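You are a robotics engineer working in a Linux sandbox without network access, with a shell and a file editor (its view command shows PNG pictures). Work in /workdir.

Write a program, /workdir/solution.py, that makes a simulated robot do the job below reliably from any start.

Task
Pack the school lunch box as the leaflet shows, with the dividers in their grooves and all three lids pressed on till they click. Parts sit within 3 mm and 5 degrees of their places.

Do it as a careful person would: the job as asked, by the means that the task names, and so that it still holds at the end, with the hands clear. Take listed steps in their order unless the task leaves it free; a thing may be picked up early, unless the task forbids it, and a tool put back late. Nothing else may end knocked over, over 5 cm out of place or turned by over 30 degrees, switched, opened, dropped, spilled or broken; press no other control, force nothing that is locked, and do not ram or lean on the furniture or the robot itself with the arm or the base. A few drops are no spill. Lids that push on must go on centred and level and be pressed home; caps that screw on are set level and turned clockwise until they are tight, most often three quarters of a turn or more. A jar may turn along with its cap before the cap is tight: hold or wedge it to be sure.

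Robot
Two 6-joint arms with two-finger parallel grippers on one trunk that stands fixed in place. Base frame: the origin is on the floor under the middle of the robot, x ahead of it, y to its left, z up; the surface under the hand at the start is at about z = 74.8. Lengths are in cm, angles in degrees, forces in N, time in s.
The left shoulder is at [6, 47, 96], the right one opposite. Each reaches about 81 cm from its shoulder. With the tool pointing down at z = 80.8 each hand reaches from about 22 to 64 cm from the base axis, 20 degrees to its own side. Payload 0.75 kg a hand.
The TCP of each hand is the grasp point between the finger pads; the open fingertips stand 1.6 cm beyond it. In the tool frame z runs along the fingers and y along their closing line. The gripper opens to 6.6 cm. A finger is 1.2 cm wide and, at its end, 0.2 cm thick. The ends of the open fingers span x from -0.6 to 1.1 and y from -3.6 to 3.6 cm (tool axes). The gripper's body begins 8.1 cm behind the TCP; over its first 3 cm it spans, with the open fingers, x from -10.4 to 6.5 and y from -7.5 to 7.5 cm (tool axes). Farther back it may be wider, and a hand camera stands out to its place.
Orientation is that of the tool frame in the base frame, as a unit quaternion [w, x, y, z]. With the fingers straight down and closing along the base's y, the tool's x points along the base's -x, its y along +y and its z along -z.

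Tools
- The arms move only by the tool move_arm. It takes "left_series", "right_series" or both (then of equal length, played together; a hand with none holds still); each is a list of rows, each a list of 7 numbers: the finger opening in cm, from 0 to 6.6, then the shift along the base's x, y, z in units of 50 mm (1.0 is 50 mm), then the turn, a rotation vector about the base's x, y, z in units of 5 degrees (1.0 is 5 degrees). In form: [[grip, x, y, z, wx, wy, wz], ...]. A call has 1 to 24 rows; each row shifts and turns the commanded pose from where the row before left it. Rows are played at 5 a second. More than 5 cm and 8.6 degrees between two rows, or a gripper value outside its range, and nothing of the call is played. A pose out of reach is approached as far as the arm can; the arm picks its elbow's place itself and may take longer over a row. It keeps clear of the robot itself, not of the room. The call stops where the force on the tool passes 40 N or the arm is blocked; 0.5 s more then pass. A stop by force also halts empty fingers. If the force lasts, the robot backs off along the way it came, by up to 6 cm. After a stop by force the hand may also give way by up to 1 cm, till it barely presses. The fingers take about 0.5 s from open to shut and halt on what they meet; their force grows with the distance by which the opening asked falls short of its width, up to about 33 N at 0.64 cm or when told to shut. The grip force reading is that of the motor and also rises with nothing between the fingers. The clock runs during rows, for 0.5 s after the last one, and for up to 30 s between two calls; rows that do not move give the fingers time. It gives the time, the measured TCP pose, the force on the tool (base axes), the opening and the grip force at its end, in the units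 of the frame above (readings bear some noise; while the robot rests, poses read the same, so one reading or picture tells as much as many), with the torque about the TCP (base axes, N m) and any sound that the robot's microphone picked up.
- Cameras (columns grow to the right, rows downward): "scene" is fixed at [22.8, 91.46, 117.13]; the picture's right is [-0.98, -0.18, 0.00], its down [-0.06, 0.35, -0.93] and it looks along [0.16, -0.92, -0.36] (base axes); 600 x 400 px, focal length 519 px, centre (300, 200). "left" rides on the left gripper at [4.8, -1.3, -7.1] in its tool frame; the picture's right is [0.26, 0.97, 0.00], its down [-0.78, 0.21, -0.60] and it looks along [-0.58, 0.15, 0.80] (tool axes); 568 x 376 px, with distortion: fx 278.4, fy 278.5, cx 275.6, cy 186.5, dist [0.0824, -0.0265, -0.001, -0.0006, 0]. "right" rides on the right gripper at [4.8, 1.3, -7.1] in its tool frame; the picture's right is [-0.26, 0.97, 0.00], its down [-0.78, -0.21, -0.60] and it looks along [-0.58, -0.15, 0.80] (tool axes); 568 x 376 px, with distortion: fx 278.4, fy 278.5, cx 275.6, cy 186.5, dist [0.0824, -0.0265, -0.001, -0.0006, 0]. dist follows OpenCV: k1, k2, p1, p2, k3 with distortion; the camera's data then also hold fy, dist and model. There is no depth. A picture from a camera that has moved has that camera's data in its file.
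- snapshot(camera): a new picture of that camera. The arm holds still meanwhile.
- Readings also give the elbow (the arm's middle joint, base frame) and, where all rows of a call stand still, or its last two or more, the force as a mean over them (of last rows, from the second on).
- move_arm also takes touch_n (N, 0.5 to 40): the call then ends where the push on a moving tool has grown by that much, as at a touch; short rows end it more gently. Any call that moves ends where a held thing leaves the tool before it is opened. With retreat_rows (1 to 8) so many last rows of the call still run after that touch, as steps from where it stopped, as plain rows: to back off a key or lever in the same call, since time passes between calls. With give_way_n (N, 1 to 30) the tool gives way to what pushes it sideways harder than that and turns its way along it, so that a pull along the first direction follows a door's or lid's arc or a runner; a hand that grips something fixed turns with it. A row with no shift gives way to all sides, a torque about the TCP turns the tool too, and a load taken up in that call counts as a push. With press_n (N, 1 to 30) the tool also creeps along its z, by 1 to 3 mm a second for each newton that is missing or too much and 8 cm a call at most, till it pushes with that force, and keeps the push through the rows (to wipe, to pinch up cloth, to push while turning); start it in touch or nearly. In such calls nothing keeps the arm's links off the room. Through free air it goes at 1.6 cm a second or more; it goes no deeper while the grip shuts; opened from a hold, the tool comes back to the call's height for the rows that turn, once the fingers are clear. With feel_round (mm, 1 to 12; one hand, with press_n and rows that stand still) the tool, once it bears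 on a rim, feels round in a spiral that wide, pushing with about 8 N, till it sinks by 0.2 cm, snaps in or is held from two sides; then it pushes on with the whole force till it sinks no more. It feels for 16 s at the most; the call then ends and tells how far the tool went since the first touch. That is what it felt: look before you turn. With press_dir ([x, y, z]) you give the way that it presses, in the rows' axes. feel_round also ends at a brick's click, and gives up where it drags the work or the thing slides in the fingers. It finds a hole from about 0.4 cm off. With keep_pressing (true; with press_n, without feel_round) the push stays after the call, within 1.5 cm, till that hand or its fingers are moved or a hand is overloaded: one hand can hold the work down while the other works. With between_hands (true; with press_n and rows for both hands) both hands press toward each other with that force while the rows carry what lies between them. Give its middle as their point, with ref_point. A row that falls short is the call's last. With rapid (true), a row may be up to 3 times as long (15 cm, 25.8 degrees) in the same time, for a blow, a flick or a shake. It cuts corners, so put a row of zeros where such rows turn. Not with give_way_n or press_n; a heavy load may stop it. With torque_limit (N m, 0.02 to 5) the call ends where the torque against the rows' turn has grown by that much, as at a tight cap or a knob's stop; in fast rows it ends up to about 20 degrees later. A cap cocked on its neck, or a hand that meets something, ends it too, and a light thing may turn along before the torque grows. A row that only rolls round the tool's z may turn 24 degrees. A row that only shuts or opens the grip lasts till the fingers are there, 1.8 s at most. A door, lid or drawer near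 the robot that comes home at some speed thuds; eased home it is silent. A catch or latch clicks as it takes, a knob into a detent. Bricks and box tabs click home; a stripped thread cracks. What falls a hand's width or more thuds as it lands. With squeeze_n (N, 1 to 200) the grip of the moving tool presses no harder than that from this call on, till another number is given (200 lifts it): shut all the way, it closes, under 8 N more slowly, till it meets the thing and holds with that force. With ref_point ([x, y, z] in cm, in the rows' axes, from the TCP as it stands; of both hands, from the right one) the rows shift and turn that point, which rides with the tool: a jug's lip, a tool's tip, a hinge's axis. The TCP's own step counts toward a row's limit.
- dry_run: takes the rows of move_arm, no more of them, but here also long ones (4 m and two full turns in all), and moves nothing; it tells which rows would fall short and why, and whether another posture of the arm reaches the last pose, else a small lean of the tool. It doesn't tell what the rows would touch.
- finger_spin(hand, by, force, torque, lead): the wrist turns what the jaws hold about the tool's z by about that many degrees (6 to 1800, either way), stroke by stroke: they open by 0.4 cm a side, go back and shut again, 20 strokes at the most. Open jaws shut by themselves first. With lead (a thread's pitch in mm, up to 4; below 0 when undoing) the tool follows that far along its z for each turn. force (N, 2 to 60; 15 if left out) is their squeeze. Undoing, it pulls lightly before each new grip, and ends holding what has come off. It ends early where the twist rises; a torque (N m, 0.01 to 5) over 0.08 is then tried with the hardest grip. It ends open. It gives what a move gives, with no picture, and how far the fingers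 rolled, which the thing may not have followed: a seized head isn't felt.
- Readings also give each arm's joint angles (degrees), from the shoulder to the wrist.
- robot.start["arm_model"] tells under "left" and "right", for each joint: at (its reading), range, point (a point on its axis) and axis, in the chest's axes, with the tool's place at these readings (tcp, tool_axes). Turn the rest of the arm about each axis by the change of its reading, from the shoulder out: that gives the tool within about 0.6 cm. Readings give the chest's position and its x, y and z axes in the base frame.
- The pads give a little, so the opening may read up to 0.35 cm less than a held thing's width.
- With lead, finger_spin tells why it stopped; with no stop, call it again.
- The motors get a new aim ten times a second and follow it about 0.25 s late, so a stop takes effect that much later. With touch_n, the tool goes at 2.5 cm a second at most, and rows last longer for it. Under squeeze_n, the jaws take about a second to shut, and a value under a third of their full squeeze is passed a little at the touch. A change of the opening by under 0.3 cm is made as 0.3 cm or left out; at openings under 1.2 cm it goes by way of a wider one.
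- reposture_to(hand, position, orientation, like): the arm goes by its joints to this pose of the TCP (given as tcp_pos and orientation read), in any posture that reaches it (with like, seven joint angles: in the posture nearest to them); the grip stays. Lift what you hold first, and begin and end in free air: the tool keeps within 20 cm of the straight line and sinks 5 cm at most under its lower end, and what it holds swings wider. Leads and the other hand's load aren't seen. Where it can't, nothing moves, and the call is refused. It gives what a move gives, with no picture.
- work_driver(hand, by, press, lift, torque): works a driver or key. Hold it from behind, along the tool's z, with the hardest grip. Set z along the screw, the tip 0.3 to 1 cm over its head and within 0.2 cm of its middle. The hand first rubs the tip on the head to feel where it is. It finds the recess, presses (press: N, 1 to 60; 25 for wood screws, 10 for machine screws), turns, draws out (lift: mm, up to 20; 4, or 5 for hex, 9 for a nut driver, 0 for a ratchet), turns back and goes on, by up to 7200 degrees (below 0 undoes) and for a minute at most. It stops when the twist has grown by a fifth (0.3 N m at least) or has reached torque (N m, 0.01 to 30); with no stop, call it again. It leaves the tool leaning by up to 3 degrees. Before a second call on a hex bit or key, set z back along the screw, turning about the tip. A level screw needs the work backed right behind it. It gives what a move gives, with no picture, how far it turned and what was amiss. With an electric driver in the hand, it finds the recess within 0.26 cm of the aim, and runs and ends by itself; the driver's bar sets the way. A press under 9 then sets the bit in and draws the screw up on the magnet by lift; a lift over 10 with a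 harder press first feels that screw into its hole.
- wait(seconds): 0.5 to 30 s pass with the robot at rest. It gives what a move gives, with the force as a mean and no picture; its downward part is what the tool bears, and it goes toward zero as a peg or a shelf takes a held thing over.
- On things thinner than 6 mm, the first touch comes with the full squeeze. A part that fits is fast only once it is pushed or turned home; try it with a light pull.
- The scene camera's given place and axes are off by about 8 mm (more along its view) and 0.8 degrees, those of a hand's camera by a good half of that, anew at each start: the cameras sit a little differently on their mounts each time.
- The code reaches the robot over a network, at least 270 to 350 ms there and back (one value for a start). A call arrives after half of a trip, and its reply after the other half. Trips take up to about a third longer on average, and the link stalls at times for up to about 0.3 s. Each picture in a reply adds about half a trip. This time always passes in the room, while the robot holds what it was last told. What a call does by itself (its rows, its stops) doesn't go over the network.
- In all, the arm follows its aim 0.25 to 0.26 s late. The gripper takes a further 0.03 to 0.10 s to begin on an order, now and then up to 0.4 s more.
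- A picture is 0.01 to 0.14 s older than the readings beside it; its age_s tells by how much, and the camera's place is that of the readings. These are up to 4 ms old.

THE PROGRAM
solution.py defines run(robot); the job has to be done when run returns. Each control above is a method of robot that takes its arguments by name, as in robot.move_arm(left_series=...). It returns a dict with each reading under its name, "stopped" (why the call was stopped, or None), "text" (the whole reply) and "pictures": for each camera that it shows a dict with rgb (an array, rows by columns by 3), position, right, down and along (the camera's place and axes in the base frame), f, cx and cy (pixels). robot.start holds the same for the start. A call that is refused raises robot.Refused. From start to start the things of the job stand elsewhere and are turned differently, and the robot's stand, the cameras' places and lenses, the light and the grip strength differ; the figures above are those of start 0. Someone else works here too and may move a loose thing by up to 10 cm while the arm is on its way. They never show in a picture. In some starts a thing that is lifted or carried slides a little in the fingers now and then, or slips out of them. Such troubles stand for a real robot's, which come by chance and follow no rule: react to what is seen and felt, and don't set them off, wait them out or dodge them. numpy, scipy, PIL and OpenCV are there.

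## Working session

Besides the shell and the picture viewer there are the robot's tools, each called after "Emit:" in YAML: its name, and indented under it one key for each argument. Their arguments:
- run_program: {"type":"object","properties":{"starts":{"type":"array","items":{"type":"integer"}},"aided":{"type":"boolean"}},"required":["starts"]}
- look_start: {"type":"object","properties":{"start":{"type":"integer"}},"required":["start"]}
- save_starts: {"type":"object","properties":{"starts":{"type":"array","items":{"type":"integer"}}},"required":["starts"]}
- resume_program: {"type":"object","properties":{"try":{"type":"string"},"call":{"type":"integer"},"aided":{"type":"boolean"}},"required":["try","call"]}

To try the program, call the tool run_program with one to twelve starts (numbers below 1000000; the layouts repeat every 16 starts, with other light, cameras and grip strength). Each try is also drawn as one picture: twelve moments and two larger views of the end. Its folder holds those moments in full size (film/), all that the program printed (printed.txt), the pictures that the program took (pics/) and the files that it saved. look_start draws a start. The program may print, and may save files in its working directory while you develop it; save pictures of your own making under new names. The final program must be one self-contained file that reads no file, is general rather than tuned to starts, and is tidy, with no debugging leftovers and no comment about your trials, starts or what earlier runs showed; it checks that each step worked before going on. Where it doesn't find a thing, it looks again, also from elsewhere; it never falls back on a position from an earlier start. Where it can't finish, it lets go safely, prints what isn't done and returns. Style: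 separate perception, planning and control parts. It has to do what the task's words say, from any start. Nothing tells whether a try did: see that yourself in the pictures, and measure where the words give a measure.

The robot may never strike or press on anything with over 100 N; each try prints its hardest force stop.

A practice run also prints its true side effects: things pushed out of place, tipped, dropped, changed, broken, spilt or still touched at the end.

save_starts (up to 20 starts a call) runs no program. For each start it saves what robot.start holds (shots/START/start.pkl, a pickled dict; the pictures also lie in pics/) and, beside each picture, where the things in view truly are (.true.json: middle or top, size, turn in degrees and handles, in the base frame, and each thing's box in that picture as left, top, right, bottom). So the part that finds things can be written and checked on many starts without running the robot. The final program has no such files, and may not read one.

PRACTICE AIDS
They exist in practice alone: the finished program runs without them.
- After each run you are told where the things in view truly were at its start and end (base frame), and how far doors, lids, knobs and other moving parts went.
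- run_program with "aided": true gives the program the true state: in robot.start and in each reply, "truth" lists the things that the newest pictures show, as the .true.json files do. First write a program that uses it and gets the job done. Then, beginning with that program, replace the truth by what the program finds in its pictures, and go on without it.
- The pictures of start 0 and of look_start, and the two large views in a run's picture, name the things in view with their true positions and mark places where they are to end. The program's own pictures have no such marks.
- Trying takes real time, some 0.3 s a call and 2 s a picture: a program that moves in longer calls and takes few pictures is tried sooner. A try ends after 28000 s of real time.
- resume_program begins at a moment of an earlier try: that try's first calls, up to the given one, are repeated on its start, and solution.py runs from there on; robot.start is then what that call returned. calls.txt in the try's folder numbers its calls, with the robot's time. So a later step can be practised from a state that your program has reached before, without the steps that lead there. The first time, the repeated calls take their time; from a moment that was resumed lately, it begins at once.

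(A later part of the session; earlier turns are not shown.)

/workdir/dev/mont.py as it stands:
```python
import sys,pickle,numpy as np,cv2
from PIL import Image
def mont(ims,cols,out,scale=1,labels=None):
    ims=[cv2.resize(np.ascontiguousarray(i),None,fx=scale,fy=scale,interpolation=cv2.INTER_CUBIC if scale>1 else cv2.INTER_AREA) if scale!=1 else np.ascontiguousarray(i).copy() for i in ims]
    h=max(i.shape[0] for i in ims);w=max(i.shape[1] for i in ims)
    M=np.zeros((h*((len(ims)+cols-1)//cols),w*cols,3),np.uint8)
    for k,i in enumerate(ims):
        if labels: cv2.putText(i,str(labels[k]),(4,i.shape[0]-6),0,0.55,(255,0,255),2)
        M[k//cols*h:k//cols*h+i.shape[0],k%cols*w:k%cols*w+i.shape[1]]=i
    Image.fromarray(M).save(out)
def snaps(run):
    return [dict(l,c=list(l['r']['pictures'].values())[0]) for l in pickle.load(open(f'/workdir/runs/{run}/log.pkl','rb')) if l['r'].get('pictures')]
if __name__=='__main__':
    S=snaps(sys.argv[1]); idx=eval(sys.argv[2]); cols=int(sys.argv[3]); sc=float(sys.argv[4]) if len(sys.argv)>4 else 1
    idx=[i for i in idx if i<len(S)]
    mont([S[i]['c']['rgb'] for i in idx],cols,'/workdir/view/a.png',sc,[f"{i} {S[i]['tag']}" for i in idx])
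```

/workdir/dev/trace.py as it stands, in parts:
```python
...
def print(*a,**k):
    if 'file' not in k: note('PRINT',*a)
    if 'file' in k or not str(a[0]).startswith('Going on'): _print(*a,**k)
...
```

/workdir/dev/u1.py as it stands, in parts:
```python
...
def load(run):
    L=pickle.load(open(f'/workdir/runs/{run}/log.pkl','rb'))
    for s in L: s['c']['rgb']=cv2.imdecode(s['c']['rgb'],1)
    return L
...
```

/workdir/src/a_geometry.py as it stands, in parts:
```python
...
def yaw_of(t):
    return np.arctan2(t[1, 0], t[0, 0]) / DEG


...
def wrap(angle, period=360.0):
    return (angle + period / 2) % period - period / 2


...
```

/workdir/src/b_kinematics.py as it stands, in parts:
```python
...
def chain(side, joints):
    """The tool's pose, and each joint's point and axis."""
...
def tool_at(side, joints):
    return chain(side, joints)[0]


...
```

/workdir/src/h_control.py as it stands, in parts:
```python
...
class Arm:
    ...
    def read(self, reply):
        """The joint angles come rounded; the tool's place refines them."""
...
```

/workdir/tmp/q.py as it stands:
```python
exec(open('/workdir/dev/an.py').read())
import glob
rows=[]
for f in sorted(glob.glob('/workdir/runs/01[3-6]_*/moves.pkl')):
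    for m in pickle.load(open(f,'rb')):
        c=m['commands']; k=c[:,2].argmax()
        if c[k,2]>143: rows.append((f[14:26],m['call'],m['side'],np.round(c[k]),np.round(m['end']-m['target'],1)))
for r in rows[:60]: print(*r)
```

```bash
cd /workdir && python3 tmp/q.py | grep start41 | sed -n 7,30p; grep -n -B12 "276   990" runs/016_start41/notes.txt | cut -c1-220 | head -40; cat dev/an.py
```

```text
016_start41/ 225 right [  5.   5. 147. -34.  16.  63.] [ 0.  -0.  -0.1  0.5 -0.  -0.3]
216- 256   912    #149 l sandwich True 98/128 v0.79 true [-3.6   0.04  3.5 ] foot 2.1 y-91 t0 est [-3.68 -0.02  3.61] y0.2 t0.4
217- 256   912    #149 l short divider None 0/31 v0.25 
218- 257   916    #151 l sandwich True 98/126 v0.77 true [-3.4   0.04  3.4 ] foot 2.0 y-91 t0 est [-3.45  0.03  3.51] y0.2 t0.1
219- 257   916    #151 l short divider None 0/33 v0.26 
220- 257   916    #152 r sandwich True 19/20 v0.41 true [-3.4   0.04  3.4 ] foot 2.0 y-91 t0 est [-3.45  0.03  3.5 ] y0.2 t0.1
221- 257   916    servo [ 0.04  0.03  0.17 -0.02  0.14  0.18]
222- 257   916  LETGO sandwich fall 0.00 true [-3.4   0.04  3.4 ] foot 2.0 y-91 t0 est [-3.44  0.01  3.52] y0.2 t0.1
223- 263   934    #154 l sandwich None 34/55 v0.81 
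224- 265   943    #155 r sandwich None 35/69 v1.00 
225- 269   961  INSPECT sandwich true [-3.4   0.04  3.4 ] foot 2.0 y-91 t0 est [-3.37 -0.04  3.34] y0.3 t0.1
226- 269   961 DONE sandwich true [-3.4   0.04  3.4 ] foot 2.0 y-91 t0 est [-3.37 -0.04  3.34] y0.3 t0.1
227- 269   961 take purple pot <right c3.8 at[-0.36  0.  ] y0 l40 t75,60>
228: 276   990  REPLY right hand out of reach, approached as far as the arm can: row 8 (row 8: the arm would meet the robot's body; short by 0.0 cm and 3.0 degrees)
import sys,os,pickle; sys.path.insert(0,'/workdir/dev')
for f in sorted(os.listdir('/workdir/src')):
    if f.endswith('.py'): exec(compile(open(f'/workdir/src/{f}').read(),f,'exec'))
from mont import mont, snaps
np.set_printoptions(precision=2,suppress=True,linewidth=180)
def rect(s,o,u,v,w,h,res=40,frame=np.eye(4)):
    p=Picture(s['c']); U,V=np.meshgrid((np.arange(w*res)+.5)/res-w/2,(np.arange(h*res)+.5)/res-h/2)
    P=np.asarray(o)+U[...,None]*np.asarray(u)+V[...,None]*np.asarray(v)
    m=p.pixels(apply(inverse(s['cam'])@frame,P)).astype(np.float32)
    return cv2.remap(s['c']['rgb'],m[...,0],m[...,1],cv2.INTER_CUBIC)
def gam(im,g=.55): return (255*(im/255.)**g).astype(np.uint8)
def overlay(p,parts,size=380,reach=3):
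    px=np.vstack([q[2] for q in parts]) if parts else np.array([[100,100],[400,300.]])
    lo,hi=px.min(0)-10,px.max(0)+10; k=size/(hi-lo).max(); M=np.array([[k,0,-k*lo[0]],[0,k,-k*lo[1]]])
    im=cv2.warpAffine(gam(p.rgb,.75),M,(size,size),flags=cv2.INTER_CUBIC)
    for c,P,x,n in parts:
        e=find_edges(p,c,x,n,reach)
        for a,b in zip(x,e):
            cv2.circle(im,tuple(np.round((a-lo)*k*8).astype(int).tolist()),10,(0,255,0) if abs(b)<1.5 else (255,0,0),-1,cv2.LINE_AA,3)
    return im
```

```bash
cd /workdir && cat > tmp/q.py <<'E'
exec(open('/workdir/dev/an.py').read())
import glob
for m in pickle.load(open('/workdir/runs/016_start41/moves.pkl','rb')):
    if 268<=m['call']<=279: print(m['call'],m['side'],np.round(m['commands'][-1]),np.round(m['end']-m['target'],1), chain(m['side'],m['commands'][-1])[1][3], tool_at(m['side'],m['commands'][-1])[:3,3])
print()
for m in pickle.load(open('/workdir/runs/016_start35/moves.pkl','rb')):
    if 205<=m['call']<=216: print(m['call'],m['side'],np.round(m['commands'][-1]),np.round(m['end']-m['target'],1), chain(m['side'],m['commands'][-1])[1][3], tool_at(m['side'],m['commands'][-1])[:3,3])
print()
for m in pickle.load(open('/workdir/runs/016_start39/moves.pkl','rb')):
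    if 228<=m['call']<=236: print(m['call'],m['side'],np.round(m['commands'][-1]),np.round(m['end']-m['target'],1), chain(m['side'],m['commands'][-1])[1][3], tool_at(m['side'],m['commands'][-1])[:3,3])
E
python3 tmp/q.py; grep -n "REPLY" runs/016_start35/notes.txt | head; sed -n 135,147p runs/016_start35/notes.txt | cut -c1-200
```

```text
268 right [68. 36. 60. -4. 82. 53.] [-0.1 -0.2  0.3 -0.  -0.   0.1] [ 25.76   1.37 113.56] [27.38  1.5  93.64]
270 right [ -14.  -12.  161.   73.   46. -161.] [ 0.3  1.  -0.3  0.3 -0.8 -0.7] [ 20.7  -50.67 100.97] [ 27.67 -38.24  86.95]
272 right [-15.   4. 162.  90.  45. 175.] [  -0.6   -2.2   -0.7   -3.7   -0.1 -151.8] [ 20.63 -50.79  96.46] [ 27.56 -37.97  82.78]
278 right [-14.   4. 163.  91.  45. 175.] [  -0.8   -1.4   -0.3   -3.2   -0.  -200.1] [ 20.54 -50.72  96.26] [ 27.35 -37.85  82.56]

205 right [58. 29. 77.  1. 73.  4.] [ 0.1  0.1  0.4 -0.4 -0.   0.3] [ 31.93  -5.77 111.11] [31.69 -5.25 91.13]
207 right [  5. -15. 156.  35.  16. 167.] [-0.3  0.6  0.2  2.1 -0.7 -2.3] [ 22.73 -45.63 103.27] [ 31.05 -41.73  85.51]
209 right [  5. -15. 156.  35.  16. 167.] [-0.1  0.1  0.1  3.5 -0.7 -3.7] [ 22.73 -45.58 103.3 ] [ 31.06 -41.65  85.56]
210 right [  2.  -2. 157.  88.  13. 112.] [  1.4  -5.9  -0.1 -20.7  -0.6  21.5] [ 23.46 -46.43  99.04] [ 31.4  -41.51  81.37]
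211 right [  2.  -2. 157.  89.  14. 112.] [  1.3  -5.6  -0.1 -19.3  -0.4  20.2] [ 23.47 -46.5   98.92] [ 31.33 -41.53  81.22]
212 right [  1.  -2. 157.  89.  14. 112.] [  1.   -5.2  -0.1 -19.4  -0.2  20.6] [ 23.49 -46.54  98.82] [ 31.26 -41.55  81.1 ]
213 right [  1.  -1. 157.  89.  14. 111.] [  0.6  -6.3   0.  -22.5   0.1  23.6] [ 23.51 -46.59  98.73] [ 31.2  -41.59  80.97]
214 right [  1.   7. 158. 127.  18.  72.] [  1.3 -17.4  -0.3 -68.3  -3.9  70.7] [ 23.26 -46.78  95.92] [ 31.46 -41.87  78.36]
216 right [  1.   8. 158. 127.  18.  72.] [  0.5 -20.9  -1.4 -85.5  -0.3  87.4] [ 23.18 -46.84  95.79] [ 31.28 -41.9   78.19]

228 right [ 35. -12. 149. -30.  34. -27.] [ 0.1  0.1 -0.  -0.9 -0.2  0.9] [ 22.42 -35.37 104.53] [ 29.04 -37.4   85.77]
229 right [ 35. -11. 149. -30.  33. -26.] [ 0.1  0.4  0.1 -0.9 -0.4  1.4] [ 22.44 -35.38 104.28] [ 29.01 -37.41  85.51]
230 right [ 34.  -1. 151. -43.  23. -12.] [ 0.  -0.1 -0.  -0.7 -0.   0.9] [ 22.8  -35.46 100.21] [ 29.32 -37.37  81.41]
231 right [ 34.  -1. 151. -42.  23. -12.] [ 0.   0.2 -0.1 -1.  -0.2  1.3] [ 22.79 -35.49 100.16] [ 29.27 -37.41  81.35]
232 right [ 34.  -1. 151. -42.  23. -13.] [-0.1 -0.  -0.1 -0.9 -0.   1. ] [ 22.78 -35.5  100.19] [ 29.27 -37.4   81.37]
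233 right [ 34.  -1. 151. -42.  23. -13.] [ 0.3  0.1 -0.2 -0.7 -0.   1. ] [ 22.78 -35.5  100.18] [ 29.25 -37.4   81.37]
234 right [ 34.   5. 152. -57.  18.   3.] [-0.4 -0.1  0.1 -0.8 -0.1  1. ] [ 22.98 -35.53  97.68] [ 29.45 -37.46  78.87]
235 right [ 34.   6. 152. -57.  18.   3.] [0.  0.1 0.  0.1 0.2 0.1] [ 22.96 -35.49  97.62] [ 29.41 -37.45  78.81]
147: 216   782  REPLY right hand out of reach, approached as far as the arm can: row 7 (row 7: the arm would meet the robot's body; short by 0.3 cm and 0.0 degrees)
149: 217   783  REPLY right hand out of reach, approached as far as the arm can: row 1 (row 1: joint 6 at its end (1 is at the shoulder); short by 0.9 cm and 1.0 degrees)
151: 219   788  REPLY right hand out of reach, approached as far as the arm can: row 2 (row 2: joint 6 at its end (1 is at the shoulder); short by 2.9 cm and 2.0 degrees)
153: 221   794  REPLY right hand out of reach, approached as far as the arm can: row 2 (row 2: joint 6 at its end (1 is at the shoulder); short by 2.5 cm and 2.0 degrees)
161: 231   843  REPLY right hand out of reach, approached as far as the arm can: row 9 (row 9: the arm would meet the robot's body; short by 0.6 cm and 0.0 degrees)
 197   714    #122 r freezer block True 133/133 v0.39 true [-0.1  0.1  4.5] foot 3.7 y-90 t1 est [-0.07  0.03  4.6 ] y0.1 t0.3
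 197   714    #123 l freezer block True 24/35 v0.40 true [-0.1  0.1  4.5] foot 3.7 y-90 t1 est [-0.04  0.03  4.62] y0.1 t0.3
 197   714    servo [-0.05  0.03 -0.05 -0.01  0.27  0.15]
 198   717  LETGO freezer block fall 3.06 true [-0.1  0.   4.2] foot 3.3 y-90 t0 est [-0.02 -0.03  4.29] y0.0 t0.2
 206   744 INSPECT freezer block true [-0.1  0.   1.2] foot 0.4 y-90 t0 est [-0.01 -0.    1.22] y-0.0 t0.3
 206   744 DONE freezer block true [-0.1  0.   1.2] foot 0.4 y-90 t0 est [-0.01 -0.    1.22] y-0.0 t0.3
 206   744 take sandwich <right c4.5 at[0.73 0.  ] y0 l-20 t0,180>
 210   758    #127 adopt sandwich m1.04 [ 31.87 -41.15  75.54] y170 t18 [31.4, -41.3, 76.9]
 211   764    go right err [0.14 0.1  1.94] [-3.3, -1.9, -0.5]
 212   768    go right err [0.18 0.16 1.88] [1.3, 0.4, 2.4]
 213   771    go right err [0.09 0.07 1.7 ] [3.5, -2.1, 0.6]
 214   775    go right err [ 0.05 -0.13  2.03] [-3.7, 3.7, -1.1]
 216   782  REPLY right hand out of reach, approached as far as the arm can: row 7 (row 7: the arm would meet the robot's body; short by 0.3 cm and 0.0 degrees)
```

```bash
cd /workdir && cat dev/b7.py dev/b6.py; python3 dev/b7.py 016_start42 "lunch box" | awk 'NR%2==0' | cut -c1-150 | head -70
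```

```text
exec(open('/workdir/dev/an.py').read())
L=pickle.load(open(f'/workdir/runs/{sys.argv[1]}/log.pkl','rb')); name=sys.argv[2]; tn=sys.argv[3] if len(sys.argv)>3 else name
last=None
for i,s in enumerate(L):
    T=sorted([tuple(t['centre']) for t in s['truth'].get(tn,[])])
    E=[(tuple(np.round(P[:3,3]*2)/2),round(yaw_of(P)/3)*3,k>0) for n,P,k in s['things'] if n==name]
    if (T,E)!=last: print(i,s['call'],s['side'][0],T,[(list(map(float,a)),b,c) for a,b,c in E])
    last=(T,E)
exec(open('/workdir/dev/u1.py').read())
ims=[]
L=load(sys.argv[1])
for i in map(int,sys.argv[2:]):
    s=L[i]; p=Picture(s['c']); k=1.6
    im=cv2.resize(gam(p.rgb,.75),None,fx=k,fy=k,interpolation=cv2.INTER_CUBIC)
    for idx in range(len(s['things'])):
        n,P,sg=s['things'][idx]
        if not sg or np.linalg.norm(P[:2,3]-s['things'][0][1][:2,3])>12: continue
        _,parts=parts_of(s,idx)
        for c,Q,x,nn in parts:
            e=find_edges(p,c,x,nn,3)
            for a,b in zip(x,e):
                cv2.circle(im,tuple(np.round(((a+.5)*k-.5)*8).astype(int).tolist()),12,(0,255,0) if abs(b)<1 else (255,255,0) if abs(b)<2 else (255,0,0),-1,cv2.LINE_AA,3)
    ims.append(label(im,i))
sheet(ims,2,'a')
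1 4 l [] [([51.5, -6.0, 75.0], -3, True)]
4 7 l [] [([52.0, -6.0, 75.0], 0, True)]
7 11 r [] [([52.5, -5.5, 75.0], 3, True)]
9 13 r [] [([52.5, -5.5, 75.0], 3, True)]
11 15 l [] [([52.0, -6.0, 75.0], 0, True)]
20 24 r [] [([52.0, -6.5, 75.0], 3, True)]
25 30 l [] [([52.0, -6.0, 75.0], 0, True)]
42 73 r [] [([43.0, -2.5, 75.0], 0, True)]
47 87 r [] [([42.5, -3.0, 75.0], 0, True)]
59 95 r [] [([42.5, -3.0, 75.0], 0, True)]
66 117 r [] [([45.5, -1.0, 75.0], 0, True)]
83 139 l [] [([45.5, -1.0, 75.0], 0, True)]
97 164 l [] [([45.5, -1.0, 75.0], 0, True)]
106 184 r [] [([45.5, -1.0, 75.0], 0, True)]
116 212 l [] [([42.0, -9.5, 75.0], 0, True)]
120 227 l [] [([42.0, -6.5, 75.0], 0, True)]
128 256 l [] [([48.0, -9.5, 75.0], 0, True)]
132 270 l [] [([46.0, -5.0, 75.0], 0, True)]
134 274 r [] [([46.0, -5.0, 75.0], 0, True)]
140 299 l [] [([50.0, -7.5, 75.0], 0, True)]
145 316 r [] [([48.5, -2.0, 75.0], 0, True)]
148 327 l [] [([54.0, -10.5, 75.0], 0, True)]
152 340 l [] [([51.0, -4.0, 75.0], 0, True)]
156 352 l [] [([54.0, -7.0, 75.0], 0, True)]
160 368 l [] [([42.0, -9.5, 75.0], 0, True)]
```

```bash
cd /workdir && cat > dev/c2.py <<'E'
# box belief vs truth, per picture; relative to the held thing where there is one
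exec(open('/workdir/dev/an.py').read())
L=pickle.load(open(f'/workdir/runs/{sys.argv[1]}/log.pkl','rb')); a,b=int(sys.argv[2]),int(sys.argv[3])
for i,s in list(enumerate(L))[a:b]:
    t=s['truth'].get('teal lunch box')
    if not t: continue
    P=s['things'][0][1]
    print(i,s['call'],s['side'][0],t[0]['centre'][:2],round(t[0]['yaw']+90,1),'err',P[:2,3]-t[0]['centre'][:2],'%.1f'%wrap(yaw_of(P)-t[0]['yaw']-90,180),s['things'][0][2])
E
python3 dev/c2.py 016_start42 40 116 | awk 'NR%2==0'; sed -n 30,110p runs/016_start42/notes.txt | grep -v "#" | cut -c1-170
```

```text
41 71 l [41.7, -3.1] -1.0 err [0.51 0.07] 0.9 32
43 75 l [41.7, -3.1] -1.0 err [0.46 0.12] 0.5 34
45 82 l [41.7, -3.1] -1.0 err [0.44 0.13] 0.5 34
47 87 r [41.7, -3.1] -1.0 err [0.55 0.26] 0.6 35
49 88 r [41.7, -3.1] -1.0 err [0.54 0.24] 0.5 37
51 89 r [41.7, -3.1] -1.0 err [0.54 0.24] 0.5 39
53 90 r [41.7, -3.1] -1.0 err [0.54 0.24] 0.4 41
55 91 r [41.7, -3.1] -1.0 err [0.54 0.24] 0.4 43
57 92 r [41.7, -3.1] -1.0 err [0.53 0.24] 0.4 45
59 95 r [42.1, -3.1] -1.0 err [0.34 0.21] 0.7 47
61 101 l [42.2, -2.9] -1.0 err [0.4  0.07] 0.5 48
63 106 l [42.2, -2.9] -1.0 err [0.49 0.09] 0.4 50
65 115 l [44.5, -1.3] -1.0 err [0.44 0.56] 0.9 52
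67 119 l [44.5, -1.3] -1.0 err [0.45 0.25] 0.8 54
69 124 l [44.5, -1.3] -1.0 err [0.44 0.25] 0.8 55
71 131 l [44.5, -1.3] -1.0 err [0.44 0.25] 0.8 55
73 132 l [44.5, -1.3] -1.0 err [0.49 0.26] 0.8 57
75 133 l [44.5, -1.3] -1.0 err [0.5  0.26] 0.8 59
77 134 l [44.5, -1.3] -1.0 err [0.5  0.26] 0.9 61
79 135 l [44.5, -1.3] -1.0 err [0.5  0.26] 0.9 63
81 138 l [44.9, -1.4] -1.0 err [0.1  0.36] 0.9 65
83 139 l [44.9, -1.5] 0.0 err [0.44 0.35] 0.2 67
85 146 r [44.9, -1.5] 0.0 err [0.52 0.38] 0.0 68
87 150 l [44.9, -1.5] 0.0 err [0.49 0.37] 0.0 69
89 157 l [44.9, -1.5] 0.0 err [0.47 0.39] 0.0 69
91 158 l [44.9, -1.5] 0.0 err [0.47 0.36] -0.0 71
93 159 l [44.9, -1.5] 0.0 err [0.46 0.35] 0.0 73
95 163 l [44.9, -1.1] -1.0 err [ 0.46 -0.05] 1.0 75
97 164 l [44.8, -1.2] 0.0 err [0.61 0.12] 0.0 77
99 172 r [44.8, -1.2] 0.0 err [0.55 0.52] -0.0 78
101 176 l [44.8, -1.2] 0.0 err [0.57 0.45] 0.0 80
103 183 l [44.9, -1.1] 0.0 err [0.5  0.36] 0.1 82
105 184 l [44.9, -1.1] 0.0 err [0.5  0.35] 0.1 84
107 185 l [44.9, -1.1] 0.0 err [0.51 0.35] 0.1 86
109 189 l [44.9, -0.9] -1.0 err [0.51 0.15] 1.1 88
111 190 l [45.0, -0.9] -1.0 err [0.48 0.43] 1.0 90
113 198 r [45.0, -0.9] -1.0 err [0.51 0.46] 0.8 91
115 204 l [45.0, -0.9] -1.0 err [0.51 0.42] 0.8 93
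  40   173 found True []
  40   173 move_to sandwich P[ 55. -26.  76.] <right c0.8 at[0.29 0.  ] y0 l10 t0,0>
  40   173  take sandwich <right c0.8 at[0.29 0.  ] y0 l10 t0,0>
  47   197     grip right 0 -> 4.56 4.7
  48   199  set_down right goal[ 55. -26.  76.] 2.0
  59   231 drag P[42.  -2.9 74.8]
  66   251    grip right 0 -> 0.65 33.6
  73   276  INSPECT lunch box true [41.7, -3.1] -1 est [42.16 -2.98] -0.5
  73   276 take long divider <left c2.6 at[-2.21  0.  ] y0 l25 t0,0>
  81   298    grip left 0 -> 0.19 33.0
  82   301 slot_in left goal[0.   3.6  0.33]
  92   337    servo [0.04 0.11 0.05 0.06 0.12 0.38]
  96   353  LETGO long divider fall 0.00 true [0.03 3.8  2.6 ] foot 0.5 y89 t0 est [0.18 3.77 2.7 ] y-0.0 t0.3
 103   374 INSPECT long divider true [0.03 3.8  2.4 ] foot 0.4 y89 t0 est [0.17 3.85 2.26] y0.2 t0.3
 103   374 DONE long divider true [0.03 3.8  2.4 ] foot 0.4 y89 t0 est [0.17 3.85 2.26] y0.2 t0.3
 103   374 PRINT Going on after a mishap: the long divider can't be reached.
 103   374 drag P[45.   -0.81 74.8 ]
 110   396    grip left 0 -> 0.65 33.2
 117   417  INSPECT lunch box true [44.5, -1.3] -1 est [44.95 -1.05] -0.2
 117   417 take long divider <left c6.8 at[ 2.4 -0. ] y180 l35 t0,0>
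 119   424 take long divider <left c6.8 at[ 3.9 -0. ] y180 l35 t0,0>
 127   450    grip left 0 -> 0.19 32.9
 128   452 slot_in left goal[ 0.   -3.6   0.33]
 135   480    servo [ 0.04 -0.08  0.03 -0.21  0.01  0.03]
 139   495  LETGO long divider fall 0.00 true [-0.1 -3.9  2.6] foot 0.6 y-91 t0 est [ 0.   -3.68  2.66] y179.7 t0.4
 146   517 INSPECT long divider true [-0.1 -3.9  2.4] foot 0.4 y-90 t0 est [ 0.03 -3.69  2.45] y-180.0 t0.3
 146   517 DONE long divider true [-0.1 -3.9  2.4] foot 0.4 y-90 t0 est [ 0.03 -3.69  2.45] y-180.0 t0.3
 146   517 take short divider <left c1.5 at[0.08 0.  ] y0 l20 t180,180>
 152   534    grip left 0 -> 0.19 33.3
 153   537 slot_in left goal[0.   7.12 0.33]
```

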